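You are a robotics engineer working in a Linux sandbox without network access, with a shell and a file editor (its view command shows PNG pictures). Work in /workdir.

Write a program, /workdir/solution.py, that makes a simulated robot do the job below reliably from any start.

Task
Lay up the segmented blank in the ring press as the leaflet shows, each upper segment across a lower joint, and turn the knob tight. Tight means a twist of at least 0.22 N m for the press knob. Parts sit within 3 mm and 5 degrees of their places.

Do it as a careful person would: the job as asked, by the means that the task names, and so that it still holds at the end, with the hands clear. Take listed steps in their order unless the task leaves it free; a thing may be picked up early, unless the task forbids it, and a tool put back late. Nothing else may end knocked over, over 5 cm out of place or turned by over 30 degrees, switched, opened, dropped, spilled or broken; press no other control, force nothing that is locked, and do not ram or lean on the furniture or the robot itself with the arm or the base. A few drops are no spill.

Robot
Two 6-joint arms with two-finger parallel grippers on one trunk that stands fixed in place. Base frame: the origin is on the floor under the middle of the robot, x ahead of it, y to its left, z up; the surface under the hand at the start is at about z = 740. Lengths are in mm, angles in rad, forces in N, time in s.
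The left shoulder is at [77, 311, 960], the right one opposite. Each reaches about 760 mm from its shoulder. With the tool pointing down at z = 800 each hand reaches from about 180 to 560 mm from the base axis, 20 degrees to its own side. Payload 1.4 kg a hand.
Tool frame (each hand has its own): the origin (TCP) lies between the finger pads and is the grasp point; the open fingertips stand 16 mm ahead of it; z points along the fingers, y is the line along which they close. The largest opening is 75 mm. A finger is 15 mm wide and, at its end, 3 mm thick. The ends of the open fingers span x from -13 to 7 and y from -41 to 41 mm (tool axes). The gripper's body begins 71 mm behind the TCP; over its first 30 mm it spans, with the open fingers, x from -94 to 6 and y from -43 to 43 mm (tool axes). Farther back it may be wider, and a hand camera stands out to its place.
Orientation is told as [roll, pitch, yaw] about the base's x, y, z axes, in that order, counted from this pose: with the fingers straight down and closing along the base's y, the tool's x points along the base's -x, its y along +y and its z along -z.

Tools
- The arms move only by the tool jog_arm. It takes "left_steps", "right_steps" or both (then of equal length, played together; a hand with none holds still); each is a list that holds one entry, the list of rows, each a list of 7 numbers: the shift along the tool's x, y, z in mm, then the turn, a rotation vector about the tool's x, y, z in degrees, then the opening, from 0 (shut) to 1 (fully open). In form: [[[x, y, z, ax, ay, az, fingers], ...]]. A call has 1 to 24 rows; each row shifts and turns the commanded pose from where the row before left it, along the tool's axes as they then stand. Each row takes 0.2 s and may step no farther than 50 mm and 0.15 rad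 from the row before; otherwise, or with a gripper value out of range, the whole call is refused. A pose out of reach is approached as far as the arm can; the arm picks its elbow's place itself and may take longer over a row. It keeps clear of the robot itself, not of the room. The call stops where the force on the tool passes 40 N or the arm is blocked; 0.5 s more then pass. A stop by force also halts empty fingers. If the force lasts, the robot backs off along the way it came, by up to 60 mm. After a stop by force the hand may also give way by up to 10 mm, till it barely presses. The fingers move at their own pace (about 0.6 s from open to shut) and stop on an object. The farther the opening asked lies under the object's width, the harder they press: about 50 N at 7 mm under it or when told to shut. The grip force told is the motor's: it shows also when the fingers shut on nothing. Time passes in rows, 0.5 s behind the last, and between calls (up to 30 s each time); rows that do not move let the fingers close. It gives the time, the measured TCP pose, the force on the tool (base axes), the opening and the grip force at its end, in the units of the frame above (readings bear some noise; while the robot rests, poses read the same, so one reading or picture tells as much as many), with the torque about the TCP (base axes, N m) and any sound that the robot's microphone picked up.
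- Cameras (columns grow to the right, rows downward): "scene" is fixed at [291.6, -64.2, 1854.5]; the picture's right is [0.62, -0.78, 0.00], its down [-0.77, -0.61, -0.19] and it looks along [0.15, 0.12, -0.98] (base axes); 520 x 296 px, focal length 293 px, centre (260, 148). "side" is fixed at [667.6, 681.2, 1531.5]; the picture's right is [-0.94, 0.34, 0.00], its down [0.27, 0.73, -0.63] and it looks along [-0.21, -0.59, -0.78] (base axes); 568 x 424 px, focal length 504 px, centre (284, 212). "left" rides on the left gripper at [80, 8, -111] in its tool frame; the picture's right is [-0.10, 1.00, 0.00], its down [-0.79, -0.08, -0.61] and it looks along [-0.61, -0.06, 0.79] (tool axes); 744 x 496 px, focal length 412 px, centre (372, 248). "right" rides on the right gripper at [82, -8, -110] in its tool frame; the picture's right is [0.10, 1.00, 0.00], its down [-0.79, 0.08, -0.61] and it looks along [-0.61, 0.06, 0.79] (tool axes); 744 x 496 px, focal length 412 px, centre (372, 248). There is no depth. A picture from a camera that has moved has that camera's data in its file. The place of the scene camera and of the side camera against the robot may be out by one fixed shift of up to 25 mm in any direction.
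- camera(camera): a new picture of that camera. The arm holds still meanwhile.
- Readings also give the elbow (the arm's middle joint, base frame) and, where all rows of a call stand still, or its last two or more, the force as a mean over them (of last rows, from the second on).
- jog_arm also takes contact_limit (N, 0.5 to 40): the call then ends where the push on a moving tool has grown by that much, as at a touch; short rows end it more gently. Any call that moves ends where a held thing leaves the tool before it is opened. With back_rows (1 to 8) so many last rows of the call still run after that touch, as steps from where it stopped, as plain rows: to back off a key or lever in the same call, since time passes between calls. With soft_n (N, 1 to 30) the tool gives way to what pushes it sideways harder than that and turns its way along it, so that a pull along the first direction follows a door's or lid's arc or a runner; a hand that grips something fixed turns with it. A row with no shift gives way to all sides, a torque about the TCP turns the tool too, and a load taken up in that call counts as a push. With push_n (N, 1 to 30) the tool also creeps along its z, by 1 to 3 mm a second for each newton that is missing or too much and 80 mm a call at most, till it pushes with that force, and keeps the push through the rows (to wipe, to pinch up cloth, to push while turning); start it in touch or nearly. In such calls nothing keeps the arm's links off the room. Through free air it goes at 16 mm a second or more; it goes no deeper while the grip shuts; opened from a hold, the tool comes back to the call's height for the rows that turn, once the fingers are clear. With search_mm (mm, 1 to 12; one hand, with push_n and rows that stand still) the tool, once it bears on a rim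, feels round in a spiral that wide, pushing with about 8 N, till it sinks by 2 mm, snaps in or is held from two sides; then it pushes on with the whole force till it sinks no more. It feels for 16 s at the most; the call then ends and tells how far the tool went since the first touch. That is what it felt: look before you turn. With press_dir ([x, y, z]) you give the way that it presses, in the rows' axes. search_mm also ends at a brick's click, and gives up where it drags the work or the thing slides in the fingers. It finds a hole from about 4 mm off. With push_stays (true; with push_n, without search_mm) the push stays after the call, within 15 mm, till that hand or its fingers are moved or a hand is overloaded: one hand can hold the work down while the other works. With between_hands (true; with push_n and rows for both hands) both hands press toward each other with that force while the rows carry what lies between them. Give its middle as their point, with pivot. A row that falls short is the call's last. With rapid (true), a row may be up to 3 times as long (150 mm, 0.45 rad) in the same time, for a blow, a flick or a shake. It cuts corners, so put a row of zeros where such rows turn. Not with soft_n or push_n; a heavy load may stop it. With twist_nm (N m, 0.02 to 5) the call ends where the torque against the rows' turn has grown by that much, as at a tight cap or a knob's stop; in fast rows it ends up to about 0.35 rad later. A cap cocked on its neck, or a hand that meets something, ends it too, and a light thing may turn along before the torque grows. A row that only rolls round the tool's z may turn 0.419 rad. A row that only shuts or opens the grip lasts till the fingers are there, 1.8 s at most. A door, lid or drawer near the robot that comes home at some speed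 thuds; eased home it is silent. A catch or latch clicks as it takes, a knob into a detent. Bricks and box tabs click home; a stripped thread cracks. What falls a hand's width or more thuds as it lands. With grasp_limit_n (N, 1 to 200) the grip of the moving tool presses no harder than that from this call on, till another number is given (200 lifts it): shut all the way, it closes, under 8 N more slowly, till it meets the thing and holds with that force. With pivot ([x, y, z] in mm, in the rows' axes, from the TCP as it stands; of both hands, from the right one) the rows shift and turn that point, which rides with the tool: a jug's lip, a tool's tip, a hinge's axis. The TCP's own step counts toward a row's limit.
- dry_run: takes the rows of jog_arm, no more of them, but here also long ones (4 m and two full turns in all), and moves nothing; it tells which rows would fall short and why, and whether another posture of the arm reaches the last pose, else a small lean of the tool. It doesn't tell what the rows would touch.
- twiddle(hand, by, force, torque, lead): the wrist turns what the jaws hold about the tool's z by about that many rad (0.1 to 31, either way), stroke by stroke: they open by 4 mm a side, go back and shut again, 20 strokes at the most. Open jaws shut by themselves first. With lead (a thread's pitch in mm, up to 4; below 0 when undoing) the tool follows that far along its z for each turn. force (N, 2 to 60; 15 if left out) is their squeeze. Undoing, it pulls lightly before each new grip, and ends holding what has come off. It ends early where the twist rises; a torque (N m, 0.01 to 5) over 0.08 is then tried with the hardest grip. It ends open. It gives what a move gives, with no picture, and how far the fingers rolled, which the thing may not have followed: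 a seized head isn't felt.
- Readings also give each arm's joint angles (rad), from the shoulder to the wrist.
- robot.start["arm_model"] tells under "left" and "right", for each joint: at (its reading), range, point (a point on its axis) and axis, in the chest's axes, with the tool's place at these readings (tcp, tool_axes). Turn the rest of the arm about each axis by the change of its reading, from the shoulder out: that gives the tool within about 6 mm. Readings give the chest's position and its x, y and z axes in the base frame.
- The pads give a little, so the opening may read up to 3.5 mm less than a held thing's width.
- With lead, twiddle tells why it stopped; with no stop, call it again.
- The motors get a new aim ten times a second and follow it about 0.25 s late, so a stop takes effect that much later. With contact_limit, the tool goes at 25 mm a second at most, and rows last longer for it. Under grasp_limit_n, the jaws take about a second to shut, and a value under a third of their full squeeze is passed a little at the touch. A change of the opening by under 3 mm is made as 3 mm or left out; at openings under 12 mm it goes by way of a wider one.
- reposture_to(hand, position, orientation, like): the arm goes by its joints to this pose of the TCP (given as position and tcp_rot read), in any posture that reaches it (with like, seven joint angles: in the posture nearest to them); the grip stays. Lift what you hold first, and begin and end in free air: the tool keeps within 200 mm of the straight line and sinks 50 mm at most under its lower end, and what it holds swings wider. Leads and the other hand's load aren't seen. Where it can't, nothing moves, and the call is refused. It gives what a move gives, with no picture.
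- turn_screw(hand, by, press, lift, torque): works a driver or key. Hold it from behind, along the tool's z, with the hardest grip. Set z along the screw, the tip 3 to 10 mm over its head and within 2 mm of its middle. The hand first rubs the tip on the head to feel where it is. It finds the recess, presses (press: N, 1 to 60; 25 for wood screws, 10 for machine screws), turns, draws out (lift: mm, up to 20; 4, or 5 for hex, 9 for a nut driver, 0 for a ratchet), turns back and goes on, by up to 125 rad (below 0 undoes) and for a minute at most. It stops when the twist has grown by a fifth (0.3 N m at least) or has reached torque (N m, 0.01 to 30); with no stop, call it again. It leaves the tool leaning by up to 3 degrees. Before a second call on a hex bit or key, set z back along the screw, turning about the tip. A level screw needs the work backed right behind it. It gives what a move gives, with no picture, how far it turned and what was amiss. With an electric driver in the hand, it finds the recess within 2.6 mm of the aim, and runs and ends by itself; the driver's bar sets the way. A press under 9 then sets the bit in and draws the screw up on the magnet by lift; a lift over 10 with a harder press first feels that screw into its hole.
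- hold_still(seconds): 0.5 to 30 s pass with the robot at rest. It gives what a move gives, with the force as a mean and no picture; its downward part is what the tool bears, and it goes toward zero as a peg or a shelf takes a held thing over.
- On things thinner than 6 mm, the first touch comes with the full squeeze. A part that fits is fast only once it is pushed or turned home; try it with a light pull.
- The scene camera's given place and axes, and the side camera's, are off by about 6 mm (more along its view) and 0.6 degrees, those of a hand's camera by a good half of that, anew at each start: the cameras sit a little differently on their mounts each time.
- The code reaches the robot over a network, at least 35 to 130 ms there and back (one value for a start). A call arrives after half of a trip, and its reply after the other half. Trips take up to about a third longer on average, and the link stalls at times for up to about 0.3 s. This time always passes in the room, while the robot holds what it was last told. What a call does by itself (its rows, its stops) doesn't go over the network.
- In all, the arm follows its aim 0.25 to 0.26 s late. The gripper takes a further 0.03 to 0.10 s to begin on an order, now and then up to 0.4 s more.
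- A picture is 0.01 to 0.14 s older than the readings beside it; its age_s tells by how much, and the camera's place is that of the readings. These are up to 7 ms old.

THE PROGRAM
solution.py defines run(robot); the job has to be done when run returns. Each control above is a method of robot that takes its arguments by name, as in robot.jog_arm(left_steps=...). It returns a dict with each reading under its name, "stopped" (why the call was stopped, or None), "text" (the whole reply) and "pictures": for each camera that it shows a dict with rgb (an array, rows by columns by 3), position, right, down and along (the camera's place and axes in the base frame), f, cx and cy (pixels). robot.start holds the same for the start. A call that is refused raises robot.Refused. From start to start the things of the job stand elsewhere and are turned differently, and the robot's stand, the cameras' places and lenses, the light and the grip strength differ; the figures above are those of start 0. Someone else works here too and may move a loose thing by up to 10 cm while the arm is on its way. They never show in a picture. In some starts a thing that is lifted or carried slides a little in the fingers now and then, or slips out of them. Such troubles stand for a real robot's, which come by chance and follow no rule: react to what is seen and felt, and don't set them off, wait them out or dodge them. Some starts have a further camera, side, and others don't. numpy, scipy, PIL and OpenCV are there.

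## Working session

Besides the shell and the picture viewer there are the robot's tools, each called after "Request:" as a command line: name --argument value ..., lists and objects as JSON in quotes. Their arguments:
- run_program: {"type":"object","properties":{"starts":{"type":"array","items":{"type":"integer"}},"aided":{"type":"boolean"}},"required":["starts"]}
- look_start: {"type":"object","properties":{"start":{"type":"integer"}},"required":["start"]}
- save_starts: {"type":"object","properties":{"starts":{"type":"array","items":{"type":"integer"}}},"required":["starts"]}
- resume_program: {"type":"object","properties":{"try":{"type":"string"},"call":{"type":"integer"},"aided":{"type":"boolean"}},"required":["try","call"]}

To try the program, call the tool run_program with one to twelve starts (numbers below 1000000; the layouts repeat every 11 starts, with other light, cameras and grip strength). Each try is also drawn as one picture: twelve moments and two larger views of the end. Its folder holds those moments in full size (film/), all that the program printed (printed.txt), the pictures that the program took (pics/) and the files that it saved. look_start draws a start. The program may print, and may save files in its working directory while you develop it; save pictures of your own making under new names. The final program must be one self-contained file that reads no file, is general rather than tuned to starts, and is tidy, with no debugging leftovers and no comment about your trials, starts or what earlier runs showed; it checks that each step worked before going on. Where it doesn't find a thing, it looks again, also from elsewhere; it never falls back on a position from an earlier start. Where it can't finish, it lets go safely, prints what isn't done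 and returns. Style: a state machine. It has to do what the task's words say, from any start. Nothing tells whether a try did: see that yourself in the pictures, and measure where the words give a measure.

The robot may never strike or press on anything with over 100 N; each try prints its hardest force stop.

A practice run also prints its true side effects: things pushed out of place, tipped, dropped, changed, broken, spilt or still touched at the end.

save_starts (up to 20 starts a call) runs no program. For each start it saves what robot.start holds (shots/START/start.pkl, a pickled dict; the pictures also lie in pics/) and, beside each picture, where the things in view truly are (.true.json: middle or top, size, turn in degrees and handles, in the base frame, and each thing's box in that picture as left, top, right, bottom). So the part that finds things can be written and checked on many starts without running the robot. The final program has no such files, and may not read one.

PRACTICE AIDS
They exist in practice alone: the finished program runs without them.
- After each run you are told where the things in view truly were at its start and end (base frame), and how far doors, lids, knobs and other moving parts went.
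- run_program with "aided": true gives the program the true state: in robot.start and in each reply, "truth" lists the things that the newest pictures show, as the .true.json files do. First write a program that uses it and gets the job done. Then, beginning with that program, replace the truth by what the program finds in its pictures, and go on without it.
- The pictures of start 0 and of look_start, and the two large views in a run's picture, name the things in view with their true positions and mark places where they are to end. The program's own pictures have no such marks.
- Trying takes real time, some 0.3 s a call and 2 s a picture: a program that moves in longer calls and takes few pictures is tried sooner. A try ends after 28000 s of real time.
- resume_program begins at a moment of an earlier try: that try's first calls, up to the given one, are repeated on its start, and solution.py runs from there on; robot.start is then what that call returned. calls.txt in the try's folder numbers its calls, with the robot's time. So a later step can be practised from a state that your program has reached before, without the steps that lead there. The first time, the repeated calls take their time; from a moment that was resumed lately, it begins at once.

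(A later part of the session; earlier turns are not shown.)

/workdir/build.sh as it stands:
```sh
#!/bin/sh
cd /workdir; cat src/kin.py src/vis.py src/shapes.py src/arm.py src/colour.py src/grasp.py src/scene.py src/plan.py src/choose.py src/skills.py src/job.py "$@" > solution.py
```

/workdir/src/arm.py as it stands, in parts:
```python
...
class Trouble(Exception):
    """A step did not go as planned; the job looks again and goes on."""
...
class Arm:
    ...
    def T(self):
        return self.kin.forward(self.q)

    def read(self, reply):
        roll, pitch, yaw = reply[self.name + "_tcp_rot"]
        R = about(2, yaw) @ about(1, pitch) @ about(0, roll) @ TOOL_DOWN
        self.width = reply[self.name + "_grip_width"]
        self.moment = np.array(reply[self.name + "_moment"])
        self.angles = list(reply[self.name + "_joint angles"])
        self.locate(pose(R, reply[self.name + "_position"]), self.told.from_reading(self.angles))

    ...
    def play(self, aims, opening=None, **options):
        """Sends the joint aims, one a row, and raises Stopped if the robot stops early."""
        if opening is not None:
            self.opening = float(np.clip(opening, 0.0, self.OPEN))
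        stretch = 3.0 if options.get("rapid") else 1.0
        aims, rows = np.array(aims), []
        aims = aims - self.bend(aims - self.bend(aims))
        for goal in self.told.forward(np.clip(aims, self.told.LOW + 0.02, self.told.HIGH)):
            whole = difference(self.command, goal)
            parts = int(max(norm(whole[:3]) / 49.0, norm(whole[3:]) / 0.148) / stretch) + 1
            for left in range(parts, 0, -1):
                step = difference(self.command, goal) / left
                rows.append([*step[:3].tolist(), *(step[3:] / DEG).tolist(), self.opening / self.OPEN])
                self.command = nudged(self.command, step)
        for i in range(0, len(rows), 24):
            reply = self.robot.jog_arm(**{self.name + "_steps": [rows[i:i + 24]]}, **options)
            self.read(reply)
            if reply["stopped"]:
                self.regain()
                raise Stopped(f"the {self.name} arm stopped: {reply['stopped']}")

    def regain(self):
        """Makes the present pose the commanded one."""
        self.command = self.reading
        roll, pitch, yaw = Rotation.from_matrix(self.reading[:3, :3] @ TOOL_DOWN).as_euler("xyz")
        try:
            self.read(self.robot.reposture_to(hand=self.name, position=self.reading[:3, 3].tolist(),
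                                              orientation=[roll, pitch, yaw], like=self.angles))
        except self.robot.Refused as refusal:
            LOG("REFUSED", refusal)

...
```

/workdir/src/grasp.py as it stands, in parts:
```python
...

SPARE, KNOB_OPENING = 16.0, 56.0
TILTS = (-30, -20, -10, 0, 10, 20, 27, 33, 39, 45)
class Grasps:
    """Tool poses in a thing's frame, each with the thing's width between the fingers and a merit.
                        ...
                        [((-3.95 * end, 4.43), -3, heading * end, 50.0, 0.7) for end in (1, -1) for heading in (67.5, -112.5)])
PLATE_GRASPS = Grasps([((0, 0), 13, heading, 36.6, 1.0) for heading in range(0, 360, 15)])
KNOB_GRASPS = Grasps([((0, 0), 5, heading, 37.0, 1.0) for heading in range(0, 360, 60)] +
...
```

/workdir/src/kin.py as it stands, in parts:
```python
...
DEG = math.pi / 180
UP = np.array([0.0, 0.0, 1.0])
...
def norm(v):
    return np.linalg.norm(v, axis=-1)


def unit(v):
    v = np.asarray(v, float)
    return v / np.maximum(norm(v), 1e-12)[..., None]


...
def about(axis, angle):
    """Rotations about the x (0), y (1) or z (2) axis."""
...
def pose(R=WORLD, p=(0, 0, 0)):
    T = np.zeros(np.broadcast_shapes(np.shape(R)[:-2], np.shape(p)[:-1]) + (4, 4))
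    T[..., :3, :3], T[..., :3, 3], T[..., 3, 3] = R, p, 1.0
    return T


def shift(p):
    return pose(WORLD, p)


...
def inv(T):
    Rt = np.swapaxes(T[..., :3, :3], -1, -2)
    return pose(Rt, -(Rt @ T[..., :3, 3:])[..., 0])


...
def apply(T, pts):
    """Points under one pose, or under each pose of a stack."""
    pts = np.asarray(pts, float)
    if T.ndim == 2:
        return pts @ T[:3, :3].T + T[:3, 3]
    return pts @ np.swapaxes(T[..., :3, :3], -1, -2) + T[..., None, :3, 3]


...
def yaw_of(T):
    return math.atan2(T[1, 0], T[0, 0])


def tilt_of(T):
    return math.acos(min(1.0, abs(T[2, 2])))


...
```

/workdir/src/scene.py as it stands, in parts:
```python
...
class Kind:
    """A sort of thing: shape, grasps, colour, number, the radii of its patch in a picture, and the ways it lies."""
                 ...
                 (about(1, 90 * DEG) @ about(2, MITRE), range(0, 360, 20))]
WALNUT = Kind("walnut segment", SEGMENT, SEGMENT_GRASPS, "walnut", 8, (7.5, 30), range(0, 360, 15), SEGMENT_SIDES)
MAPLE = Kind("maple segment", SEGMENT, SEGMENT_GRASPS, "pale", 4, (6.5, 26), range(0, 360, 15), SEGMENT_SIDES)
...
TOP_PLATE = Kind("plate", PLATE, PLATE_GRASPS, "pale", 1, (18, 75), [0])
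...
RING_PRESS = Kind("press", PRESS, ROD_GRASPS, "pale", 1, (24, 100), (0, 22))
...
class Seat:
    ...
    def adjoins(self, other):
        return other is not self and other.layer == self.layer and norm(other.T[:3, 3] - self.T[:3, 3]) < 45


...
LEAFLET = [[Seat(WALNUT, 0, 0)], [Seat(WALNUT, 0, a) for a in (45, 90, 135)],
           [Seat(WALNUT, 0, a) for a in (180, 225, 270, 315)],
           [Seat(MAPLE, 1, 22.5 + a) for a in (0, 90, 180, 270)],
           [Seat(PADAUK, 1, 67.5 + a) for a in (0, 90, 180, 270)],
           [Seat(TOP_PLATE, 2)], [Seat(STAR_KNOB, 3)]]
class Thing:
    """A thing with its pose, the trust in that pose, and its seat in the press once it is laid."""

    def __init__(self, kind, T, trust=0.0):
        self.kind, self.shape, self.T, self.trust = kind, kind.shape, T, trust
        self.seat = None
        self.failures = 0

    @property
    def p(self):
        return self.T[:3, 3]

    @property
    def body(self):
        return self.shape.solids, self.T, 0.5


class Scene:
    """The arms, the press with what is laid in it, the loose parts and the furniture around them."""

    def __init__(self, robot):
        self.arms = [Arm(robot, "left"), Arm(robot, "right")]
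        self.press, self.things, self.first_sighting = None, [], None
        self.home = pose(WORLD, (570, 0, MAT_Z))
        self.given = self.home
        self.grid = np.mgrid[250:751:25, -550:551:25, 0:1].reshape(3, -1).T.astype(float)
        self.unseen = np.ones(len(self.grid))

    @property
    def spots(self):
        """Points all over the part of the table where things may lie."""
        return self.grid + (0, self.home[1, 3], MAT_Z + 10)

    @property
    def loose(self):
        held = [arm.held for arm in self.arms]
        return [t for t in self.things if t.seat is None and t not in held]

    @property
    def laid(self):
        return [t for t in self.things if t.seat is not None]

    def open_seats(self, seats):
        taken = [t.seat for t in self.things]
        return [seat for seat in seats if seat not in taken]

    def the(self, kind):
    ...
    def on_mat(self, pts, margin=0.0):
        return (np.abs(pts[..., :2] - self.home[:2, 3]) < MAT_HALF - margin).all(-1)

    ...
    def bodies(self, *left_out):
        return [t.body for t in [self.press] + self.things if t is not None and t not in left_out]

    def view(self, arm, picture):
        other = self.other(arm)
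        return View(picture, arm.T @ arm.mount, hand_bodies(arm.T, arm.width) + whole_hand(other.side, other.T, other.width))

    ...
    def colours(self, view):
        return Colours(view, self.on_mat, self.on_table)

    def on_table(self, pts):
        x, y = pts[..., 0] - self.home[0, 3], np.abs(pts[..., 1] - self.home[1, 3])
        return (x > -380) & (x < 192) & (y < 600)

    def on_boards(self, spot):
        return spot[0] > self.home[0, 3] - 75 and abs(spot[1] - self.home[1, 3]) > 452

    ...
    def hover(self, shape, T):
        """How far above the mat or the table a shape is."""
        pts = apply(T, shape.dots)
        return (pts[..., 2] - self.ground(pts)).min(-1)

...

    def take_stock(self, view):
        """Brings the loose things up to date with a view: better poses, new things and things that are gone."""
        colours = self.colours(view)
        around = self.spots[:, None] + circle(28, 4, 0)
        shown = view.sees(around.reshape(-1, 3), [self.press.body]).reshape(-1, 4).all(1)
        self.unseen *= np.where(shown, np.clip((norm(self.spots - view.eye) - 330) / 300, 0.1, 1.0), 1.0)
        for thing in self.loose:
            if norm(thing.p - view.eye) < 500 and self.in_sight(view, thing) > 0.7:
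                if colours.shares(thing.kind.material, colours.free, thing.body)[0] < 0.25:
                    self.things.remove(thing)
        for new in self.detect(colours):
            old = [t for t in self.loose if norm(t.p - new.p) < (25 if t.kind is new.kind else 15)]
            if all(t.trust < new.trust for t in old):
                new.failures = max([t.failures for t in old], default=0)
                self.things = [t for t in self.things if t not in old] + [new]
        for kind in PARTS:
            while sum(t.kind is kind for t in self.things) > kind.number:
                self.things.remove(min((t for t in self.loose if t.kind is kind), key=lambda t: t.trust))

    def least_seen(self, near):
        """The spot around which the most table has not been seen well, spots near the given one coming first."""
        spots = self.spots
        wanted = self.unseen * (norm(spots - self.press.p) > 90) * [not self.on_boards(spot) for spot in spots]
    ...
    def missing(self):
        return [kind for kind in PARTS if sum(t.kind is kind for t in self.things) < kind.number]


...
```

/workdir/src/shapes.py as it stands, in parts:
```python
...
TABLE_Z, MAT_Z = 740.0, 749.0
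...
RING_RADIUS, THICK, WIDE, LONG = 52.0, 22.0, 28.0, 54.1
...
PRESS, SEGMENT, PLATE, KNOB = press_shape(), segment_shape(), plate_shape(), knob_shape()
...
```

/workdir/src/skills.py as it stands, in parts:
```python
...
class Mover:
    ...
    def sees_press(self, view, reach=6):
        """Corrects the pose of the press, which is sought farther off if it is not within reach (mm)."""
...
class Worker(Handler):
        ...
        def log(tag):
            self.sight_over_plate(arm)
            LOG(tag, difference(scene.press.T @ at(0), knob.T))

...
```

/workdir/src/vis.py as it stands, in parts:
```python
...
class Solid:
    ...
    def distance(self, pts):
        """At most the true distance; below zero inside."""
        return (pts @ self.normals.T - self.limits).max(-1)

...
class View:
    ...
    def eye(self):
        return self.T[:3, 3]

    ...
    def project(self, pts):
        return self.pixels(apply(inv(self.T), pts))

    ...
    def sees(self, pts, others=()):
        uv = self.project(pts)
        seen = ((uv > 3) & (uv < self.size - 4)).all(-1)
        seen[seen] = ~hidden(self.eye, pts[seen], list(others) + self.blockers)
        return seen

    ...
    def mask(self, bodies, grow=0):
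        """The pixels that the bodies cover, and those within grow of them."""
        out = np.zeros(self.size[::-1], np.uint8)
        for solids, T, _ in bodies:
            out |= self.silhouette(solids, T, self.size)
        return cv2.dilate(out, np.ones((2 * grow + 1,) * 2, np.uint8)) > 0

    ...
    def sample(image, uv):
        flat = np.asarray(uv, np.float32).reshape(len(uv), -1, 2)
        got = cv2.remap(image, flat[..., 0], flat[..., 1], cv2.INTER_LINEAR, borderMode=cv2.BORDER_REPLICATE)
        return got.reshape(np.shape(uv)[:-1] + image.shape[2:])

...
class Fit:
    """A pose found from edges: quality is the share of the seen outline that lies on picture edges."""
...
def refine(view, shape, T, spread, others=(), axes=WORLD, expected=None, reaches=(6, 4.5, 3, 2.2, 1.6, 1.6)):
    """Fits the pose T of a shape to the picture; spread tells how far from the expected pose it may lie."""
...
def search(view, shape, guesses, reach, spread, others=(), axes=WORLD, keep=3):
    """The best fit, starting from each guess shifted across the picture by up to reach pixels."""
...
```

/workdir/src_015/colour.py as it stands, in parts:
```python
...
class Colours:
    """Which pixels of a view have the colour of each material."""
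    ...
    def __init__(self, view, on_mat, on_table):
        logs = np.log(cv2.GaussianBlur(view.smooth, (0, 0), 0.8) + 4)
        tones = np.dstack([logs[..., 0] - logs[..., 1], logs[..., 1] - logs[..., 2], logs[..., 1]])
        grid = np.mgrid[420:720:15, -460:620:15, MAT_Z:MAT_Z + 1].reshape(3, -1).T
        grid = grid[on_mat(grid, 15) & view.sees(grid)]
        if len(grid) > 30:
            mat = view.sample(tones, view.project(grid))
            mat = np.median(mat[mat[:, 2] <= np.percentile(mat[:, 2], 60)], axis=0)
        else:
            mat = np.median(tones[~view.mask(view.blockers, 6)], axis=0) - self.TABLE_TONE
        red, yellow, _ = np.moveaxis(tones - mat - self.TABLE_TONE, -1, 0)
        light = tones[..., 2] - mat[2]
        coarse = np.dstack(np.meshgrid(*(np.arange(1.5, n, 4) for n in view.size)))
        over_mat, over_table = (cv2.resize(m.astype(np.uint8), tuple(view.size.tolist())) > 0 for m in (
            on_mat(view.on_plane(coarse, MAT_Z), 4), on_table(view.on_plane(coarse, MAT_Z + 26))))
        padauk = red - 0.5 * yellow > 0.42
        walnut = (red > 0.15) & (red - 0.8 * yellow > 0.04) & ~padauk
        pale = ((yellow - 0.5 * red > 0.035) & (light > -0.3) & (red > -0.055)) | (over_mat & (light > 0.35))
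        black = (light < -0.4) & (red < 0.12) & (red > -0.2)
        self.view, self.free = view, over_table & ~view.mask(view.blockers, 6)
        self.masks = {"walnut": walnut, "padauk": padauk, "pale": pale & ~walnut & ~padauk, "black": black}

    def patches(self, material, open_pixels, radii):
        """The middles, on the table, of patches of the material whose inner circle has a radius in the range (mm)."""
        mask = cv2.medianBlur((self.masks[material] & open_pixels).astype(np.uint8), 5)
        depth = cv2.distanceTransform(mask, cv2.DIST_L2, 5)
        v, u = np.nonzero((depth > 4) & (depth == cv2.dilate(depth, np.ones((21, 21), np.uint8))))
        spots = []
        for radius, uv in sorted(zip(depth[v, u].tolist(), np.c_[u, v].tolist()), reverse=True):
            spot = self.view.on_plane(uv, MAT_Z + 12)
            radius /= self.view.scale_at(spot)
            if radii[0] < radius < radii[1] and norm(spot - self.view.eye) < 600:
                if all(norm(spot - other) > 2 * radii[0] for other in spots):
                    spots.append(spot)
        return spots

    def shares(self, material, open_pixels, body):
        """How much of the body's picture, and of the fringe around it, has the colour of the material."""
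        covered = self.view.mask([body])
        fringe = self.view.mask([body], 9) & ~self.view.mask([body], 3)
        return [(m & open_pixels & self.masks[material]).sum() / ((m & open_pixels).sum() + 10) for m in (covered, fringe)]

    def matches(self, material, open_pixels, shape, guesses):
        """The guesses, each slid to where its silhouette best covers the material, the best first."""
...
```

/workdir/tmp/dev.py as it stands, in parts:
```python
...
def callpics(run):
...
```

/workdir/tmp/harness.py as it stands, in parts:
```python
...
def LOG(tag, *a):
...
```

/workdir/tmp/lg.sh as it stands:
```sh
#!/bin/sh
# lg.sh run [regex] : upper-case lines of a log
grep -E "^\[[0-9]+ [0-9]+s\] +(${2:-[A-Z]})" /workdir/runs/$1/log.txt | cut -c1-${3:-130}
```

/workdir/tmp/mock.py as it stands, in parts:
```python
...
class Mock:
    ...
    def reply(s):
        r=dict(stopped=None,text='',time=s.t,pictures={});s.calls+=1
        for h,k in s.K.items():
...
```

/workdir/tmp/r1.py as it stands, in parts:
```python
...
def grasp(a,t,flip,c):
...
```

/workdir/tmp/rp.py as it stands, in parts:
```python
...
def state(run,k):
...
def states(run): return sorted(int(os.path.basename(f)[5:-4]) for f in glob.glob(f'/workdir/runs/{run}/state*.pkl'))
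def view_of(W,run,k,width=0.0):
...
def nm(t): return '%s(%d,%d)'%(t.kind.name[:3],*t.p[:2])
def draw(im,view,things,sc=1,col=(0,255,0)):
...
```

```bash
cd /workdir; for r in 016_start7 016_start1; do echo == $r; tmp/lg.sh $r 'STROKES|TWIST|turned' 210 | sed -n '1,4p;17,30p' | sed 's/the right arm stopped://; s/the left arm stopped://; s/  */ /g' | cut -c1-170; done; tmp/lg.sh 016_start7 'STROKE ' 200 | sed 's/  */ /g' | sed -n '14,26p'
```

```text
== 016_start7
[151 268s] turned 60 [ 6.1 5.4 -1. -4.2 3. -59.5] [-3.1 -0.6 -4.2 -0. 0.7 -0.3] [-15. -10. 7.]
[157 275s] STROKES right 33 90 120
[168 308s] turned 81.33 [ -0.8 10.5 2. 0.7 0.1 -81. ] [-3.3 -2. -2.2 -0.2 1. -0.4] [-24. 3. 5.]
[176 325s] turned 120.62 [ -2. 14.5 1.9 0.9 0.9 -120. ] [-3. -3. -2.2 -0.2 0.9 -0.6] [-22. 1. 9.]
[291 583s] turned 86.40 [ 15.8 6.4 2.9 1.5 -0.8 -85.7] [-7.9 -0.6 -3.1 0.5 1.3 -0.6] [-15. 13. 0.]
[300 606s] turned 79.76 [ 14.6 3.5 2.9 1.6 -0.8 -79.3] [-7.6 -1.1 -3.1 0.2 1.3 -0.5] [-6. 5. 8.]
[310 630s] turned 77.75 [ 15.8 7.4 3. 1.7 -0.4 -76.8] [-8. -5.4 -3.2 -0.2 1.2 -0.9] [-20. 4. 0.]
[320 653s] turned 82.71 [ 9.3 5.1 1.2 0.7 0.1 -82.1] [-4.4 -1.3 -1.4 0.4 0.3 -0.6] [-10. 16. 0.]
[333 675s] STROKES left 45 35 90
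[343 701s] turned 44.39 [ 5.3 3.9 0.9 0.3 0. -43.8] [-1.6 -1. -1. 0.1 0.2 -0.5] [-26. -3. 0.]
[351 720s] turned 62.24 [ 6.1 1.3 -0. 0.2 -0. -62.2] [-0.1 3.5 -0.1 0.5 0.2 -0.1] [-20. 2. 5.]
[359 740s] turned 61.57 [ 7.6 0. 0.4 0. -0. -61.5] [-2. 2.5 -0.5 0.7 0.1 -0.1] [-12. -4. 10.]
[367 760s] turned 60.63 [ 5.6 -0.5 0.5 0.2 0.1 -60.2] [-1.7 3. -0.6 0.4 0.1 -0.4] [-31. -1. 10.]
[376 777s] TWIST stopped in row 3 (left hand): the torque grew by the amount asked; the commanded pose is now the measured one [-1. -0.1 0.1 -0.1 -0. -3.1] [ 3. 0. -4.]
[382 794s] turned 56.39 [ 7.1 2. 0.5 0.2 -0.1 -55.9] [-2.1 1.9 -0.6 0.4 0.2 -0.5] [-16. -8. 22.]
[389 813s] turned 63.24 [ 2.8 0. -0. -0.3 -0.1 -63.4] [ 0.5 3.7 -0.1 0.9 -0. 0.2] [-11. 5. 5.]
[396 832s] turned 53.26 [ 5.2 -2. 0.4 0.1 -0.2 -52.8] [-1.3 2.6 -0.5 0.6 0.3 -0.5] [12. 16. 8.]
[402 849s] turned 73.72 [ 4.1 -1.3 0.2 -0.3 0.1 -73.3] [-0.5 3.7 -0.4 0.9 -0.3 -0.4] [-3. 14. 14.]
== 016_start1
[143 270s] turned 60 [ 5.3 5.3 -1.6 -0.4 0.1 -59.3] [-0.6 1.3 -3.6 0.9 -0. -0.7] [-10. 16. 10.]
[149 276s] STROKES right 27 90 120
[160 307s] turned 89.08 [ -0.7 8.8 0.9 0.3 0.1 -88.4] [-2.4 -1.2 -1.1 0.4 0.8 -0.6] [-21. 1. 5.]
[168 327s] turned 120.23 [ -1.9 5.2 1.3 0.4 0.5 -119.8] [-3.5 1. -1.7 0.4 0.6 -0.4] [-47. 41. -4.]
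[279 595s] turned 129.35 [ -2.4 7.5 0.9 1.4 0.8 -129.3] [-5.7 0.9 -1.3 -0.9 0.8 -0.1] [-6. -4. 7.]
[288 617s] turned 128.30 [ 1.9 -5.8 1.2 1.4 0.1 -128.6] [-5.2 3.4 -1.7 -0.5 1. 0.3] [ 8. 13. 4.]
[297 634s] TWIST stopped in row 10 (right hand): the torque grew by the amount asked; the commanded pose is now the measured one [ -6.8 -5. -0.4 -0.4 0.5 -38. ] [4. 5. 3.
[305 653s] turned 128.93 [ 4.3 -0.2 1.8 1. -0.3 -128.7] [-5.1 -1.5 -2.3 -0.2 0.8 -0.2] [-7. 33. 15.]
[314 672s] turned 127.52 [ 5.2 1. 1.8 1.1 0.5 -127.5] [-3. -1.8 -2.3 -0.9 0.6 -0. ] [ 8. -1. 9.]
[322 694s] turned 110.05 [ 3.1 1.8 1.6 -0.5 -0.6 -109.1] [-2.5 1.1 -2. 0.6 0. -0.9] [-10. 1. 33.]
[332 721s] turned 72.50 [ 7.4 3.5 1.9 0.1 -0.1 -72.1] [-2.2 -0.7 -2.1 0. 0.2 -0.4] [-10. 22. 3.]
[341 735s] TWIST stopped in row 3 (right hand): the torque grew by the amount asked; the commanded pose is now the measured one [ 1.1 -2.2 1. -0.5 -0.2 -1.5] [25. 5. -7.]
[291 583s] STROKE 4 [ 0.2 -0.5 3.5 1.7 0.3 -118.6] -34 35.80 -86 [538. 22.7] [-15. 13. 0.]
[300 606s] STROKE 5 [ -0.4 -1.1 3.4 -1.5 -1. 174.8] -40 35.50 -79 [547.5 22.8] [-6. 5. 8.]
[310 630s] STROKE 6 [ -1.1 -1.4 3.4 -0.8 -1.2 112.8] -42 35.50 -77 [556.9 23.4] [-20. 4. 0.]
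[320 653s] STROKE 7 [-1.3 -0.7 3.2 0.6 -1.1 57.7] -37 35.90 -82 [565.3 30.2] [-10. 16. 0.]
[343 701s] STROKE 0 [ 0.5 -0.2 2.7 0.6 -1.5 -10.6] -46 35.60 -44 [568.9 29.1] [-26. -3. 0.]
[351 720s] STROKE 1 [ 0.2 -0.5 2.5 1.2 -1.1 -52.8] -28 35.80 -62 [570.5 30.7] [-20. 2. 5.]
[359 740s] STROKE 2 [ -0.6 -1.1 2.8 1.4 -0.4 -113.4] -28 35.50 -61 [569.9 22.8] [-12. -4. 10.]
[367 760s] STROKE 3 [ -0.7 -1.4 2.6 1.9 0.6 -174.4] -29 35.50 -60 [572.1 15.6] [-31. -1. 10.]
[376 777s] STROKE 4 [ -1. -0.6 2.6 -0.5 -1.4 125.4] -30 35.40 -3 [573.5 9.2] [ 3. 0. -4.]
[382 794s] STROKE 5 [ -1.2 -1.3 2.6 -0.6 -1.3 121.4] -34 35.60 -56 [573.1 9.4] [-16. -8. 22.]
[389 813s] STROKE 6 [-1.2 -0.3 2.4 -0.2 -1.5 68.2] -27 35.60 -63 [573.9 2.7] [-11. 5. 5.]
[396 832s] STROKE 7 [-3.9 -1.9 3.4 0.2 -0.3 -1.7] -37 35.90 -53 [571.4 -4.6] [12. 16. 8.]
[402 849s] STROKE 8 [ -4. -2.2 3.5 0.5 0.8 -41.3] -16 36.70 -73 [570.6 -14. ] [-3. 14. 14.]
```

```bash
cd /workdir; for r in 016_start5 016_start6 016_start0; do echo == $r; grep -E '\] (hold|rel|pick |at grasp)' runs/$r/log.txt | sed 's/  */ /g' | awk '/pick /{printf "\n%s %s %s|", $(NF-2),$(NF-1),$NF; next} /at grasp/{next} /hold/{s=$0; sub(/.*hold \[ ?/,"",s); split(s,a," "); printf " (%s %s %s)", a[1],a[2],a[3]}' | grep '(' | head -9; done
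```

```text
== 016_start5
right 19 1| (-1. 2.1 4.7) (1.7 -0.1 0.2) (0.2 0.3 1.)
left 6 3| (-1.3 2.5 1.2) (-0.8 -0.9 0.8) (-0.7 -0.3 0.9)
right 6 4| (-0.9 1.2 3.8) (0. 2.6 1.2) (-0.4 -1. 1.1) (-0.4 -0.1 1.2)
left 7 2| (1.1 0.4 3.5) (-1.4 0.5 -0.7) (-1.2 0.6 -1.1) (-0.4 0.3 -0.9)
left 7 2| (5.7 3.9 26.7) (8.4 4. 27.) (10.9 3.7 27.1) (12.2 3.6 27.2) (13.8 3.4 27.5)
== 016_start6
left 9 1| (-0.3 -3.6 -0.8) (-1.1 -1.1 -4.5) (-1.5 -0.1 -2.9) (-0.4 -0.7 -3.8) (0. 0.4 -2.5)
left 6 2| (-1.3 3.3 2.3) (-0.9 0.9 -0.5) (-0.2 0.1 -0.5)
left 11 4| (1.2 1. 1.3) (1. -0.6 -0.6) (1.2 -1.6 -1.4) (0.9 -0.6 -1.2) (1.4 -0. -2.6)
left 6 3| (-2.7 4. 1.) (-0.8 0.4 0.1) (-0.9 0.8 -1.9) (0. 0.4 -0.6)
left 16 5| (-0. 6.7 0.9) (0.8 -0.6 -0.3)
right 16 7| (1.8 3.8 -1.7) (1. -0.7 -1.3) (0.8 -0.8 -1.1) (-0.6 0. -2.) (1.4 -0.5 -2.2)
right 3 6| (-0.3 5.6 -2.3) (-1.3 -0.8 0.9) (-1.4 -2. 0.7) (-0.8 -0.2 -0.2)
left 16 6| (0.7 -0.3 16.5) (-2.4 -0.3 16.6) (-4.6 -0.8 16.6) (-6.4 -1.2 16.8) (-7.8 -0.8 16.8)
== 016_start0
left 9 1| (-1.2 2.2 1.7) (-0.7 0.9 0.5) (-0.9 1.4 -0.1) (-0.7 1.8 -0.) (0.8 0.7 -0.2)
left 6 2| (0.7 4.6 5.1) (-0.1 1.2 -0.7) (-0.2 1.1 -0.8) (-0.1 0.1 -0.7)
left 6 3| (0.2 5.7 3.) (1.1 0.4 0.1) (-1.3 -0.1 -0.9) (-0.3 -0.4 -0.5)
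left 11 4| (0.7 4. 2.7) (-2.5 -2.2 0.7) (1.1 -0.9 -2.2) (-0.6 -2.2 0.1) (0.7 -1.6 0.7)
right 16 6| (-0.5 1. -1.4) (0.4 -2.5 -0.7) (0.1 -0.4 -0.6)
right 17 7| (0.8 5.3 2.2) (0.5 -0.4 -2.) (0.5 -0.5 -1.5)
left 16 5| (0.4 3.5 1.7) (-0.3 -1.2 1.)
right 54 7| (0.5 3.8 2.3) (1.7 1.5 -0.3) (1.7 1.5 -1.9) (1.7 1. -2.) (0.9 1.1 -0.3)
left 16 7| (1.4 6.1 3.2) (0.7 -0.6 -4.1) (-1.1 -0. 0.2) (1.3 -0.5 -0.8) (0.6 0.4 -0.5)
```

```bash
cd /workdir; for r in 016_start7 016_start1; do echo == $r; awk '/state lay_plate/{f=1} /STROKES/{if(f)exit} f' runs/$r/log.txt | grep -E 'hold|PLATE|OVER|ON|TURNED|PULLED|BACK|state|turned' | sed 's/  */ /g' | cut -c1-110; done; tmp/lg.sh 016_start1 'STROKE ' 200 | sed 's/  */ /g' | cut -c1-100 | sed -n '1,3p;14,24p'
```

```text
== 016_start7
[85 171s] state lay_plate
[92 182s] hold [-1.7 0.5 -2.8 0.1 0.6 0.1] 2.39
[97 187s] hold [-1. -1. -1.2 -0.1 0.3 -0.4] 1.57
[99 188s] hold [-0.5 0.7 -0.9 0.2 0.2 -0. ] 1.05
[101 191s] PLATE [ -0.9 0.7 -16.1 0.2 0.6 0. ]
[103 196s] PLATE [ 0.5 0.7 2.7 0.3 -0.2 -0. ]
[105 198s] PLATE [ 0.5 0.6 2.5 0.1 -0.2 0.3]
[107 202s] state choose
[107 202s] state pick
[114 217s] state start_knob
[118 223s] hold [-3. -2.4 -3.5 -0. 0.8 -0.4] 5.35
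[123 229s] hold [ 1.7 -0.3 -4.6 -0.8 -1. 1.1] 3.34
[128 235s] hold [ 1. -0.2 -4.3 -0.6 -0.7 -0.4] 3.12
[133 242s] hold [ 0.7 -0.1 -4.1 -0.7 -0.7 -0.5] 2.98
[138 248s] hold [ 0.8 -0.1 -4.2 -0.9 -0.7 -2.4] 3.06
[143 255s] hold [ 0.8 -0.1 -4.2 -0.7 -0.7 -0.6] 3.06
[148 261s] hold [ 0.8 -0.2 -4.2 -0.7 -0.7 -0.8] 3.05
[148 261s] OVER [ 0.8 -0.2 -1.2 -0.7 -0.7 -0.8]
[150 264s] ON [ 0.8 -0.1 -1.2 -0.7 -0.7 0.2]
[151 268s] turned 60 [ 6.1 5.4 -1. -4.2 3. -59.5] [-3.1 -0.6 -4.2 -0. 0.7 -0.3] [-15. -10. 7.]
[152 268s] TURNED [ -0.6 1.4 -0.4 0.2 0.6 -59. ]
[154 271s] PULLED [ -0.5 1.7 -0.3 0.2 0.7 -58.6]
[156 274s] BACK [ -0.6 1.7 -0.3 0.2 0.7 -58.8]
[157 275s] state tighten
== 016_start1
[95 195s] state lay_plate
[103 207s] hold [-4.1 4.1 -1.3 0.2 1.4 0.3] 6.60
[107 212s] hold [-1.6 -2.2 -0.7 -0.5 0.7 -3.8] 2.90
[111 215s] hold [-0.1 0.3 -0.1 0.4 0.4 -4.1] 0.56
[113 218s] PLATE [ -0.9 1.4 -13.4 -0.2 0.4 0.3]
[115 223s] PLATE [ 0.3 1.2 2.4 0. -0.3 0.1]
[117 227s] state choose
[117 227s] state pick
[124 241s] state start_knob
[128 248s] hold [ 3.4 0.5 -3.6 0.6 -0.8 -0.6] 6.27
[133 254s] hold [ 0.8 1.8 -1.6 0.7 -0.2 -1.3] 2.93
[137 258s] hold [ 0.5 1.1 -2.1 0.4 -0. -2.3] 1.52
[140 262s] hold [0.7 0.4 0.2 0.4 0. 1.4] 1.11
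[140 262s] OVER [0.7 0.4 3.2 0.4 0. 1.4]
[142 265s] ON [-1.8 -2.7 -2.1 -0.5 1.5 0.9]
[143 270s] turned 60 [ 5.3 5.3 -1.6 -0.4 0.1 -59.3] [-0.6 1.3 -3.6 0.9 -0. -0.7] [-10. 16. 10.]
[144 270s] TURNED [ 1.1 -0.3 -0.8 0.3 -0.4 -58.2]
[146 273s] PULLED [ 2.2 -0.5 -0.3 0.6 -0.8 -58. ]
[148 275s] BACK [ 2.5 -0.5 -0.2 0.6 -1. -57.8]
[149 276s] state tighten
[160 307s] STROKE 0 [ 0.3 0.8 8.1 1.1 0.6 59.1] -31 35.50 -88 [503.4 -36.7] [-21. 1. 5.]
[168 327s] STROKE 1 [ 0.3 1.1 7.6 0.2 1.2 -29.8] 0 35.40 -120 [506.1 -36.2] [-47. 41. -4.]
[176 344s] STROKE 2 [ 0.3 1.2 7.2 -1. 1.2 -149.5] 0 35.50 -120 [509.5 -37.3] [-38. 31. -1.]
[279 595s] STROKE 1 [ -1.3 -3.2 1.4 -5.7 0.7 -25.7] 9 36.40 -129 [538.8 -14.8] [-6. -4. 7.]
[288 617s] STROKE 2 [ -1.4 -5.6 1.4 -5.7 -7.1 -146.7] 8 37.00 -129 [543.8 -19.6] [ 8. 13. 4.]
[297 634s] STROKE 3 [-1.8 -4.5 0.6 -2.6 7.6 93.8] 9 38.20 -38 [547.4 -29.5] [4. 5. 3.]
[305 653s] STROKE 4 [ 0.1 -6.3 0.4 -4.2 9.8 93.9] 9 38.50 -129 [541.7 -35.5] [-7. 33. 15.]
[314 672s] STROKE 5 [ -0.6 -6.8 0.6 -7. -1.6 -27.5] 8 37.00 -127 [552. -41.9] [ 8. -1. 9.]
[322 694s] STROKE 6 [ 0.3 -5.6 0.7 -2.3 -12.3 -165. ] -10 36.40 -109 [560.1 -47.3] [-10. 1. 33.]
[332 721s] STROKE 7 [-0.5 -6.9 1.2 -4.8 5.5 97.5] -48 36.30 -72 [567.5 -52.1] [-10. 22. 3.]
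[341 735s] STROKE 8 [ 0.2 -8.5 1.3 -5.9 2.3 25.8] 1 35.50 -2 [575.5 -53.7] [25. 5. -7.]
```

```bash
cd /workdir; for r in 016_start7 016_start1; do echo == $r; tmp/lg.sh $r 'STROKE |TWIST' 230 | sed 's/  */ /g; s/the torque grew.*measured one//' | awk '/TWIST/{print; getline; print}' | cut -c1-130; done; tmp/lg.sh 016_start7 'STROKE ' 200 | sed 's/  */ /g' | cut -c1-90 | sed -n '1,13p'
```

```text
== 016_start7
[376 777s] TWIST the left arm stopped: stopped in row 3 (left hand):  [-1. -0.1 0.1 -0.1 -0. -3.1] [ 3. 0. -4.]
[376 777s] STROKE 4 [ -1. -0.6 2.6 -0.5 -1.4 125.4] -30 35.40 -3 [573.5 9.2] [ 3. 0. -4.]
[503 1099s] TWIST the right arm stopped: stopped in row 4 (right hand):  [ 0.2 -0.5 0.1 -0.1 -0.2 -15.3] [ -5. 7. -10.]
[503 1099s] STROKE 2 [ 3.9 -2.3 3. -1.7 2.9 -149.5] -30 35.40 -15 [628.1 -86.1] [ -5. 7. -10.]
== 016_start1
[297 634s] TWIST the right arm stopped: stopped in row 10 (right hand):  [ -6.8 -5. -0.4 -0.4 0.5 -38. ] [4. 5. 3.]
[297 634s] STROKE 3 [-1.8 -4.5 0.6 -2.6 7.6 93.8] 9 38.20 -38 [547.4 -29.5] [4. 5. 3.]
[341 735s] TWIST the right arm stopped: stopped in row 3 (right hand):  [ 1.1 -2.2 1. -0.5 -0.2 -1.5] [25. 5. -7.]
[341 735s] STROKE 8 [ 0.2 -8.5 1.3 -5.9 2.3 25.8] 1 35.50 -2 [575.5 -53.7] [25. 5. -7.]
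[168 308s] STROKE 0 [ -0.3 1.1 8.1 0.8 1.2 -68.7] -39 35.40 -81 [491.5 -32.6] [-24. 3. 5.]
[176 325s] STROKE 1 [ -0.3 1.2 7.9 -0.3 1.9 -149.4] 1 35.40 -120 [495. -32.4] [-22. 1. 9.]
[183 341s] STROKE 2 [-0.2 1.3 7.5 1.5 -0.4 92.1] 2 35.50 -122 [499.1 -27.7] [-16. -8. -2.]
[191 360s] STROKE 3 [ 0. 1.1 7.2 0.9 0.6 -27. ] 3 35.60 -122 [501.6 -21.8] [-44. 20. -6.]
[199 379s] STROKE 4 [ 0. 1.2 6.8 -0.1 1.8 -146.9] 3 35.50 -122 [504.9 -15.9] [-37. 1. 3.]
[206 397s] STROKE 5 [ 0. 1.3 6.3 1.4 -0.7 91.6] 2 35.50 -121 [505.7 -9.7] [-29. 1. -4.]
[213 414s] STROKE 6 [ -0.1 0.9 6.1 0.9 0.8 -26.8] 3 35.50 -122 [508.3 -3.9] [-24. -3. -1.]
[221 432s] STROKE 7 [ -0. 0.8 5.7 -0.4 1.5 -146.5] 3 35.50 -123 [511. 1.7] [ -8. -11. 1.]
[230 452s] STROKE 8 [ 0.1 1. 5.2 1.3 -0.5 94.3] 4 35.80 -124 [515. 8.] [-34. 33. -4.]
[255 504s] STROKE 0 [ -0.1 0.4 5. 1.2 -0.9 -19.9] 5 35.90 -125 [515.2 14.9] [ 0. 16. 2.]
[264 523s] STROKE 1 [ 0.8 0.6 4.4 1.9 0.5 -136.8] 8 36.20 -128 [520.7 13.1] [-18. -13. 8.]
[273 542s] STROKE 2 [ 1.1 0.8 4. -0.2 -1.9 94.7] 0 35.30 -119 [522.7 17. ] [-10. 5. 6.]
[282 560s] STROKE 3 [ -0.4 -0.3 3.9 0.9 -1.2 -20.1] 5 35.80 -124 [529.2 21.7] [-12. 6. 3.]
```

```bash
cd /workdir; cat tmp/rp.py tmp/off.py tmp/lm.py; ls runs/016_start5/pics | head -5; ls runs/016_start5/pics | wc -l; head -5 runs/016_start5/calls.txt | cut -c1-150
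```

```text
import sys;sys.path.insert(0,'/workdir/tmp')
from dev import *
use('kin','vis','shapes','arm','colour','grasp','scene','plan','choose','skills','job')
exec(open('/workdir/tmp/harness.py').read())
def LOG(*a): pass
class R0:
    Refused=Exception
    def __init__(s,st): s.start=st
def state(run,k):
    f=f'/workdir/runs/{run}/state{k}.pkl';return begin(R0(pickle.load(open(f,'rb'))['start']),f)
def states(run): return sorted(int(os.path.basename(f)[5:-4]) for f in glob.glob(f'/workdir/runs/{run}/state*.pkl'))
def view_of(W,run,k,width=0.0):
    name,f=callpics(run)[k];pic=load_pic(f);S=W.scene;a=S.arms[name=='right'];o=S.other(a)
    a.joints=a.told.inverse(camera_pose(pic)@inv(a.told_mount));a.width=width
    o.joints=o.kin.inverse(tool_pose((290,470*o.side,950),35*o.side,10))
    return S.view(a,pic)
def nm(t): return '%s(%d,%d)'%(t.kind.name[:3],*t.p[:2])
def draw(im,view,things,sc=1,col=(0,255,0)):
    for t in things:
        o=Outline(view,t.shape,t.T,[],4.0)
        if len(o): dots(im,o.seen_at(t.T)[0],sc,col)
    return im
import sys;sys.path.insert(0,'/workdir/tmp')
from dev import *
use('kin','vis','shapes','arm','colour','grasp','scene','plan','choose','skills')
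def LOG(*a): pass
def survey(n):
    f=f'/workdir/tmp/scene{n}.pkl';L=pickle.load(open(f'/workdir/runs/012_start{n}/log.pkl','rb'));off,P=pickle.load(open(f'/workdir/tmp/off{n}.pkl','rb'))
    S=Scene(Rob(start(n)));A={a.name:a for a in S.arms}
    for a,o,m in zip(S.arms,off,L['mount']): a.set_errors(o);a.mount=m
    S.press=Thing(RING_PRESS,P);S.given=P;S.home=P if n!=2 else shift((-27,14,0))@P
    if os.path.exists(f):
        K={k.name:k for k in PARTS};S.things=[Thing(K[k],T,t) for k,T,t in pickle.load(open(f,'rb'))];return S
    for l in L['survey']:
        for a,j,w in zip(S.arms,l['joints'],l['w']): a.joints,a.width=j,w
        S.take_stock(S.view(A[l['arm']],l['pic']))
    pickle.dump([(t.kind.name,t.T,t.trust) for t in S.things],open(f,'wb'));return S
def nm(t): return '%s(%d,%d)'%(t.kind.name[:3],*t.p[:2])
# logic mock: ideal robot, perception stubbed, offline scene
import sys;sys.path.insert(0,'/workdir/tmp')
import mock,runpy,os,pickle,time,numpy as np
def go(n,tail):
    os.makedirs(f'/tmp/mock/start{n}',exist_ok=True);os.chdir(f'/tmp/mock/start{n}');open('log.txt','w')
    g={};exec(compile(open('/workdir/solution.py').read(),'solution.py','exec'),g);m=mock.Mock(n)
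    Fit=g['Fit'];g['search']=lambda v,s,gs,*a,**k:Fit(gs[0],.9,1.);g['find_mount']=lambda a,p:Fit(a.mount)
    L0=g['LOG'];g['LOG']=lambda t,*a:None if a and isinstance(a[0],g['View']) else L0(t,*a)
    g['save']=lambda *a:None;g['LIMIT'][0]=3000
    def cal(W):
        S=W.scene;off,P=pickle.load(open(f'/workdir/tmp/off{n}.pkl','rb'));S.press=g['Thing'](g['RING_PRESS'],P);S.given=S.home=P;K={k.name:k for k in g['PARTS']}
        S.things=[g['Thing'](K[k],T,t) for k,T,t in pickle.load(open(f'/workdir/tmp/scene{n}.pkl','rb'))];return True
    g['Mover'].calibrate=cal;g['Scene'].take_stock=lambda s,v:None
    lo=g['Mover'].look_over
    def look_over(W,spot,forget=0,vary=0):
        lo(W,spot,0,vary)
        for t in W.scene.loose:
            if np.linalg.norm(t.p-spot)<5 and t.T[2,2]<.8: t.T=g['pose'](np.eye(3),(*t.p[:2],760))
    g['Mover'].look_over=look_over
    grip=g['Arm'].grip;want=[0]
    def gr(a,o):
        grip(a,o)
        if o==0 and want[0]: a.fake=want[0];want[0]=0
        elif o>0: a.fake=None
        if getattr(a,'fake',None): a.width=a.fake
    rd=g['Arm'].read
    def read(a,r):
        rd(a,r)
        if getattr(a,'fake',None): a.width=a.fake
    g['Arm'].grip=gr;g['Arm'].read=read
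    down=g['Handler'].reach_down
    def rdn(W,arm,thing,G,opening): down(W,arm,thing,G,opening);want[0]=8 if thing is W.scene.press else opening-17
    g['Handler'].reach_down=rdn
    fl=g['Worker'].fit_laid;g['Worker'].fit_laid=lambda W,v,t:Fit(W.scene.press.T@t.seat.T,.9,1)
    t0=time.time();g['run'](m);print('mock',n,'t %.0f calls %d pics %d cpu %.0f'%(m.t,m.calls,m.pics,time.time()-t0))
for n in sys.argv[1:]: go(int(n),None)
000_left.json
000_left.png
000_right.json
000_right.png
000_scene.json
222
1 3.1 s jog_arm
2 5.7 s jog_arm
3 6.8 s jog_arm
4 6.9 s camera
5 9.3 s jog_arm
```

```bash
cd /workdir; cat > tmp/s1.py <<'E'
from rp import *
def tones(S,view):
    logs=np.log(cv2.GaussianBlur(view.smooth,(0,0),.8)+4);t=np.dstack([logs[...,0]-logs[...,1],logs[...,1]-logs[...,2],logs[...,1]])
    grid=np.mgrid[420:720:15,-460:620:15,MAT_Z:MAT_Z+1].reshape(3,-1).T;grid=grid[S.on_mat(grid,15)&view.sees(grid)]
    if len(grid)<30: return None
    mat=view.sample(t,view.project(grid));mat=np.median(mat[mat[:,2]<=np.percentile(mat[:,2],60)],axis=0)
    return t-mat-Colours.TABLE_TONE*[1,1,0]
for run in ['016_start5','016_start6','016_start0','016_start1','016_start7']:
    k0=states(run)[0];W=state(run,k0);S=W.scene;cp=callpics(run);acc={}
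    for k in [k for k in cp if k0-18<k<=k0]:
        v=view_of(W,run,k);t=tones(S,v)
        if t is None: continue
        for th in [S.press]+[x for x in S.things if x.kind in (MAPLE,TOP_PLATE,WALNUT)]:
            m=v.mask([th.body])&~v.mask(S.bodies(th)+v.blockers,4);m=cv2.erode(m.astype(np.uint8),np.ones((7,7)))>0
            if m.sum()>300: acc.setdefault(th.kind.name[:3],[]).append(t[m])
    print(run,*['%s r%s y%s l%s'%(n,*[(100*np.percentile(np.concatenate(a)[:,i],[10,50,90])).round().astype(int) for i in range(3)]) for n,a in sorted(acc.items()) if n in('pre','map')],sep='\n  ')
E
cd tmp; python3 s1.py
```

```text
016_start5
  map r[-1  0  4] y[ 4  5 10] l[46 78 82]
  pre r[ 5  7 13] y[11 14 18] l[10 52 61]
016_start6
  map r[1 2 6] y[ 3  4 12] l[38 76 80]
  pre r[ 6  8 13] y[10 13 18] l[ 8 53 62]
016_start0
  map r[3 3 9] y[ 6  7 14] l[32 70 83]
  pre r[ 9 11 15] y[13 16 19] l[ 8 54 64]
016_start1
  map r[-7  2 12] y[-2  7 15] l[-124   17   93]
  pre r[-11   7  14] y[-2 13 19] l[-12  45  68]
016_start7
  map r[ 1  6 10] y[ 5 11 15] l[-111   34   74]
  pre r[11 12 16] y[16 18 20] l[-12  34  42]
```

```bash
cd /workdir; cp -r src src_016
python3 - <<'E'
import re
def sub(f, a, b, n=1):
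    s = open(f).read(); assert s.count(a) >= 1, (f, a); open(f, 'w').write(s.replace(a, b) if n == 0 else s.replace(a, b, n))

# ---- arm
sub('src/arm.py', '''                self.regain()
                raise''', '''                self.regain(reply["stopped"])
                raise''')
sub('src/arm.py', '''    def regain(self):
        """Makes the present pose the commanded one."""
        self.command = self.reading
        roll,''', '''    def regain(self, why):
        """Makes the present pose the commanded one, unless the stop has done so."""
        self.command = self.reading
        if "now the measured one" in why:
            return
        roll,''')
sub('src/arm.py', '''        except self.robot.Refused as refusal:
            LOG("REFUSED", refusal)''', '''        except self.robot.Refused as refusal:
            raise Trouble(f"the {self.name} arm is stuck: {refusal}") from None''')

# ---- colours
sub('src/colour.py', '''        self.masks = {"walnut"''', '''        self.creaminess = light - 2 * (red + yellow)
        self.masks = {"walnut"''')
sub('src/colour.py', '''    def patches(self''', '''    def plain(self, region):
        """The pixels of a region of tan wood that are not as creamy as maple."""
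        usual = np.median(self.creaminess[region]) if region.any() else 0.0
        return region & (self.creaminess < usual + 0.27)

    def patches(self''')

# ---- grasps
sub('src/grasp.py', 'SPARE, KNOB_OPENING = 16.0, 56.0', 'SPARE, KNOB_OPENING = 16.0, 64.0')
sub('src/grasp.py', 'PLATE_GRASPS =', 'EDGEWISE_GRASPS = Grasps([((0, 0), tips, heading, THICK, 1 - tips / 20) for tips in (-2, 4) for heading in (0, 180)])\nPLATE_GRASPS =')

# ---- scene
sub('src/scene.py', '''WALNUT = Kind(''', '''SEGMENT_ASKEW = np.concatenate([about(2, np.arange(0, 360, 20) * DEG) @ about(1, math.acos(1 - k / 50)) @ about(2, 2.4 * k)
                                for k in range(51)])
WALNUT = Kind(''')
sub('src/scene.py', '''        return self.shape.solids, self.T, 0.5
''', '''        return self.shape.solids, self.T, 0.5

    @property
    def upright(self):
        return self.T[2, 2] > 0.8

    @property
    def grasps(self):
        return EDGEWISE_GRASPS if self.shape is SEGMENT and not self.upright else self.kind.grasps

    @property
    def stance(self):
        """The frame of its grasps: a segment is taken by its faces if it lies on edge, and level if it leans in the press."""
        if self.grasps is EDGEWISE_GRASPS:
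            across = self.T[:3, 2]
            along = unit(np.cross(across, UP))
            return pose(np.c_[along, across, np.cross(along, across)], self.p)
        if self.shape is SEGMENT and self.p[2] > MAT_Z + 18 and self.T[2, 2] > 0.93:
            return pose(about(2, yaw_of(self.T)), self.p)
        return self.T

    @property
    def in_stance(self):
        """Its pose in that frame once the fingers have squared it up."""
        return inv(self.stance) @ self.T if self.grasps is EDGEWISE_GRASPS else np.eye(4)
''')
sub('src/scene.py', '''    def open_seats(self, seats):
        taken = [t.seat for t in self.things]
        return [seat for seat in seats if seat not in taken]
''', '''    @property
    def strays(self):
        """The things that lie on the press, but not in a seat."""
        return [t for t in self.loose if norm((t.p - self.press.p)[:2]) < 92]

    def open_seats(self, seats):
        taken = [t.seat for t in self.things]
        return [seat for seat in seats if seat not in taken]

    def next_seats(self):
        """The seats that may be filled now; the lower ring grows from its ends, so that only its last gap is tight."""
        seats = next(filter(None, map(self.open_seats, LEAFLET)), [])
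        return [s for s in seats if s.layer == 0 and any(s.adjoins(t.seat) for t in self.laid)] or seats
''')
sub('src/scene.py', '''    def take_stock(self, view):
        """Brings the loose things up to date with a view: better poses, new things and things that are gone."""
''', '''    def detect_askew(self, colours, kind):
        """A segment of the kind that lies anyhow, on the press or against other things; or None."""
        view, known = colours.view, self.bodies()
        alike = view.mask([t.body for t in self.things if t.kind.material == kind.material], 3)
        coloured = colours.masks[kind.material] & ~alike
        if kind.material == RING_PRESS.material:
            coloured &= ~colours.plain(view.mask([self.press.body], 3) & ~view.mask(self.bodies(self.press)))
            open_pixels = colours.free & (coloured | ~view.mask(known, 3))
        else:
            open_pixels = colours.free & (coloured | ~view.mask(self.bodies(self.press), 3))
        best = Fit(None)
        for spot in colours.patches(kind.material, open_pixels, (4.5, 30))[:3]:
            ray = (spot - view.eye) / (spot - view.eye)[2]
            poses = colours.matches(kind.material, open_pixels, SEGMENT, pose(SEGMENT_ASKEW, spot + 14 * ray))[:70]
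            guesses = [shift(rise * (T[:3, 3] - view.eye) / (T[2, 3] - view.eye[2])) @ T for T in poses for rise in (-12, 0, 14, 30)]
            guesses = [T for T in guesses if -7 < self.gap(SEGMENT, T) < 9]
            if guesses:
                fit = search(view, SEGMENT, guesses, 7, (10, 10, 10, 12, 12, 12), known, keep=14)
                fit = max(fit, refine(view, SEGMENT, fit.T, (10, 10, 10, 12, 12, 12), known), key=lambda fit: fit.quality)
                inside = colours.shares(kind.material, open_pixels, (SEGMENT.solids, fit.T, 0))[0]
                fit.quality *= min(1.0, fit.seen / 0.55) * min(1.0, inside / 0.6) / (1 + (self.gap(SEGMENT, fit.T) / 14) ** 2)
                best = max(best, fit, key=lambda fit: fit.quality)
        if best.quality < 0.5 or not self.on_table(best.T[:3, 3]) or self.on_boards(best.T[:3, 3]):
            return None
        return Thing(kind, best.T if best.T[2, 2] > 0 else best.T @ pose(about(1, math.pi)), best.quality - 0.15)

    def gap(self, shape, T):
        """How far a shape is from the nearest thing that could bear it; below zero if it reaches into one."""
        pts = apply(T, shape.dots)
        near = [body for body in self.bodies() if norm(body[1][:3, 3] - T[:3, 3]) < 150]
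        return min([self.hover(shape, T)] + [s.distance(apply(inv(B), pts)).min() for solids, B, _ in near for s in solids])

    def take_stock(self, view, thorough=False):
        """Brings the loose things up to date with a view: better poses, new things and things that are gone."""
''')
sub('src/scene.py', '''                self.things.remove(min((t for t in self.loose if t.kind is kind), key=lambda t: t.trust))
''', '''                self.things.remove(min((t for t in self.loose if t.kind is kind), key=lambda t: t.trust))
        for kind in self.missing():
            if thorough and kind.shape is SEGMENT:
                self.things += filter(None, [self.detect_askew(colours, kind)])
''')
E
./build.sh tmp/harness.py; cat > tmp/s2.py <<'E'
from rp import *
import time
ims=[]
for run,ks,k0,drop in [('016_start5',None,197,None),('016_start6',None,None,None)]:
    cp=callpics(run);print(run,[ (k,[nm(t) for t in state(run,k).scene.strays]) for k in states(run) if k>185][:14])
    print([k for k in cp if k>185][:60])
E
cd tmp; python3 s2.py | cut -c1-700
```

```text
016_start5 [(189, ['wal(544,-12)']), (195, []), (197, []), (201, []), (203, []), (205, []), (207, []), (210, []), (213, []), (216, []), (229, []), (239, []), (271, ['wal(543,-12)']), (276, ['wal(543,-12)'])]
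[188, 191, 195, 197, 201, 203, 205, 207, 210, 213, 216, 219, 223, 225, 229, 232, 237, 239, 242, 247, 249, 252, 256, 260, 264, 268, 270, 273, 276, 278, 281, 283, 286, 288, 291, 293, 296, 298, 301, 303, 306, 308]
016_start6 [(188, []), (208, []), (236, []), (265, []), (287, []), (315, []), (350, ['wal(467,13)']), (360, []), (362, []), (365, ['wal(454,-23)']), (373, []), (376, []), (378, []), (380, [])]
[187, 190, 194, 196, 199, 203, 205, 207, 210, 215, 217, 219, 223, 226, 229, 233, 235, 238, 243, 245, 250, 253, 257, 259, 261, 264, 267, 269, 275, 277, 280, 284, 286, 291, 295, 297, 299, 301, 305, 308, 312, 314, 317, 319, 326, 329, 332, 335, 339, 342, 344, 349, 354, 360, 362, 365, 368, 371, 373, 376]
```

```bash
cd /workdir; cat > tmp/s2.py <<'E'
from rp import *
import time
ims=[]
for run,pairs in [('016_start5',[(195,195),(239,239),(276,276),(286,286)]),('016_start6',[(360,360),(373,373),(433,433),(439,439)])]:
    for k,k0 in pairs:
        W=state(run,k0);S=W.scene;S.things=[t for t in S.things if t not in S.strays]
        v=view_of(W,run,k);W.sees_press(v,12);t0=time.time();new=[]
        for i in range(2):
            th=S.detect_askew(S.colours(v),WALNUT)
            if th is None: break
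            S.things.append(th);new.append(th)
        print(run,k,'%.1fs'%(time.time()-t0),[(t.p.round(),round(tilt_of(t.T)/DEG),round(t.trust+.15,2)) for t in new])
        im=np.ascontiguousarray(v.smooth[:,:,::-1].astype(np.uint8));c=v.project(S.press.p+25*UP).astype(int)
        im=cv2.resize(im,None,fx=2,fy=2);draw(im,v,new,2)
        x,y=np.clip(c*2-(260,190),0,(1488-520,992-380));ims.append(cv2.resize(im[y:y+380,x:x+520][::-1,::-1],None,fx=.6,fy=.6,interpolation=cv2.INTER_AREA))
grid(ims,4)
E
cd tmp; python3 s2.py | cut -c1-300
```

```text
016_start5 195 1.6s [(array([563.,   5., 779.]), 90, np.float64(0.65))]
016_start5 239 0.0s []
016_start5 276 5.2s [(array([572.,  -1., 775.]), 90, np.float64(0.65)), (array([546., -16., 790.]), 64, np.float64(0.71))]
016_start5 286 5.1s [(array([573.,  -1., 775.]), 90, np.float64(0.65)), (array([546., -16., 790.]), 65, np.float64(0.71))]
016_start6 360 2.8s [(array([449., -14., 778.]), 0, np.float64(0.68))]
016_start6 373 1.3s [(array([448., -13., 779.]), 1, np.float64(0.7))]
016_start6 433 1.4s [(array([473.,   8., 785.]), 36, np.float64(0.68))]
016_start6 439 1.4s [(array([472.,  12., 788.]), 33, np.float64(0.72))]
```

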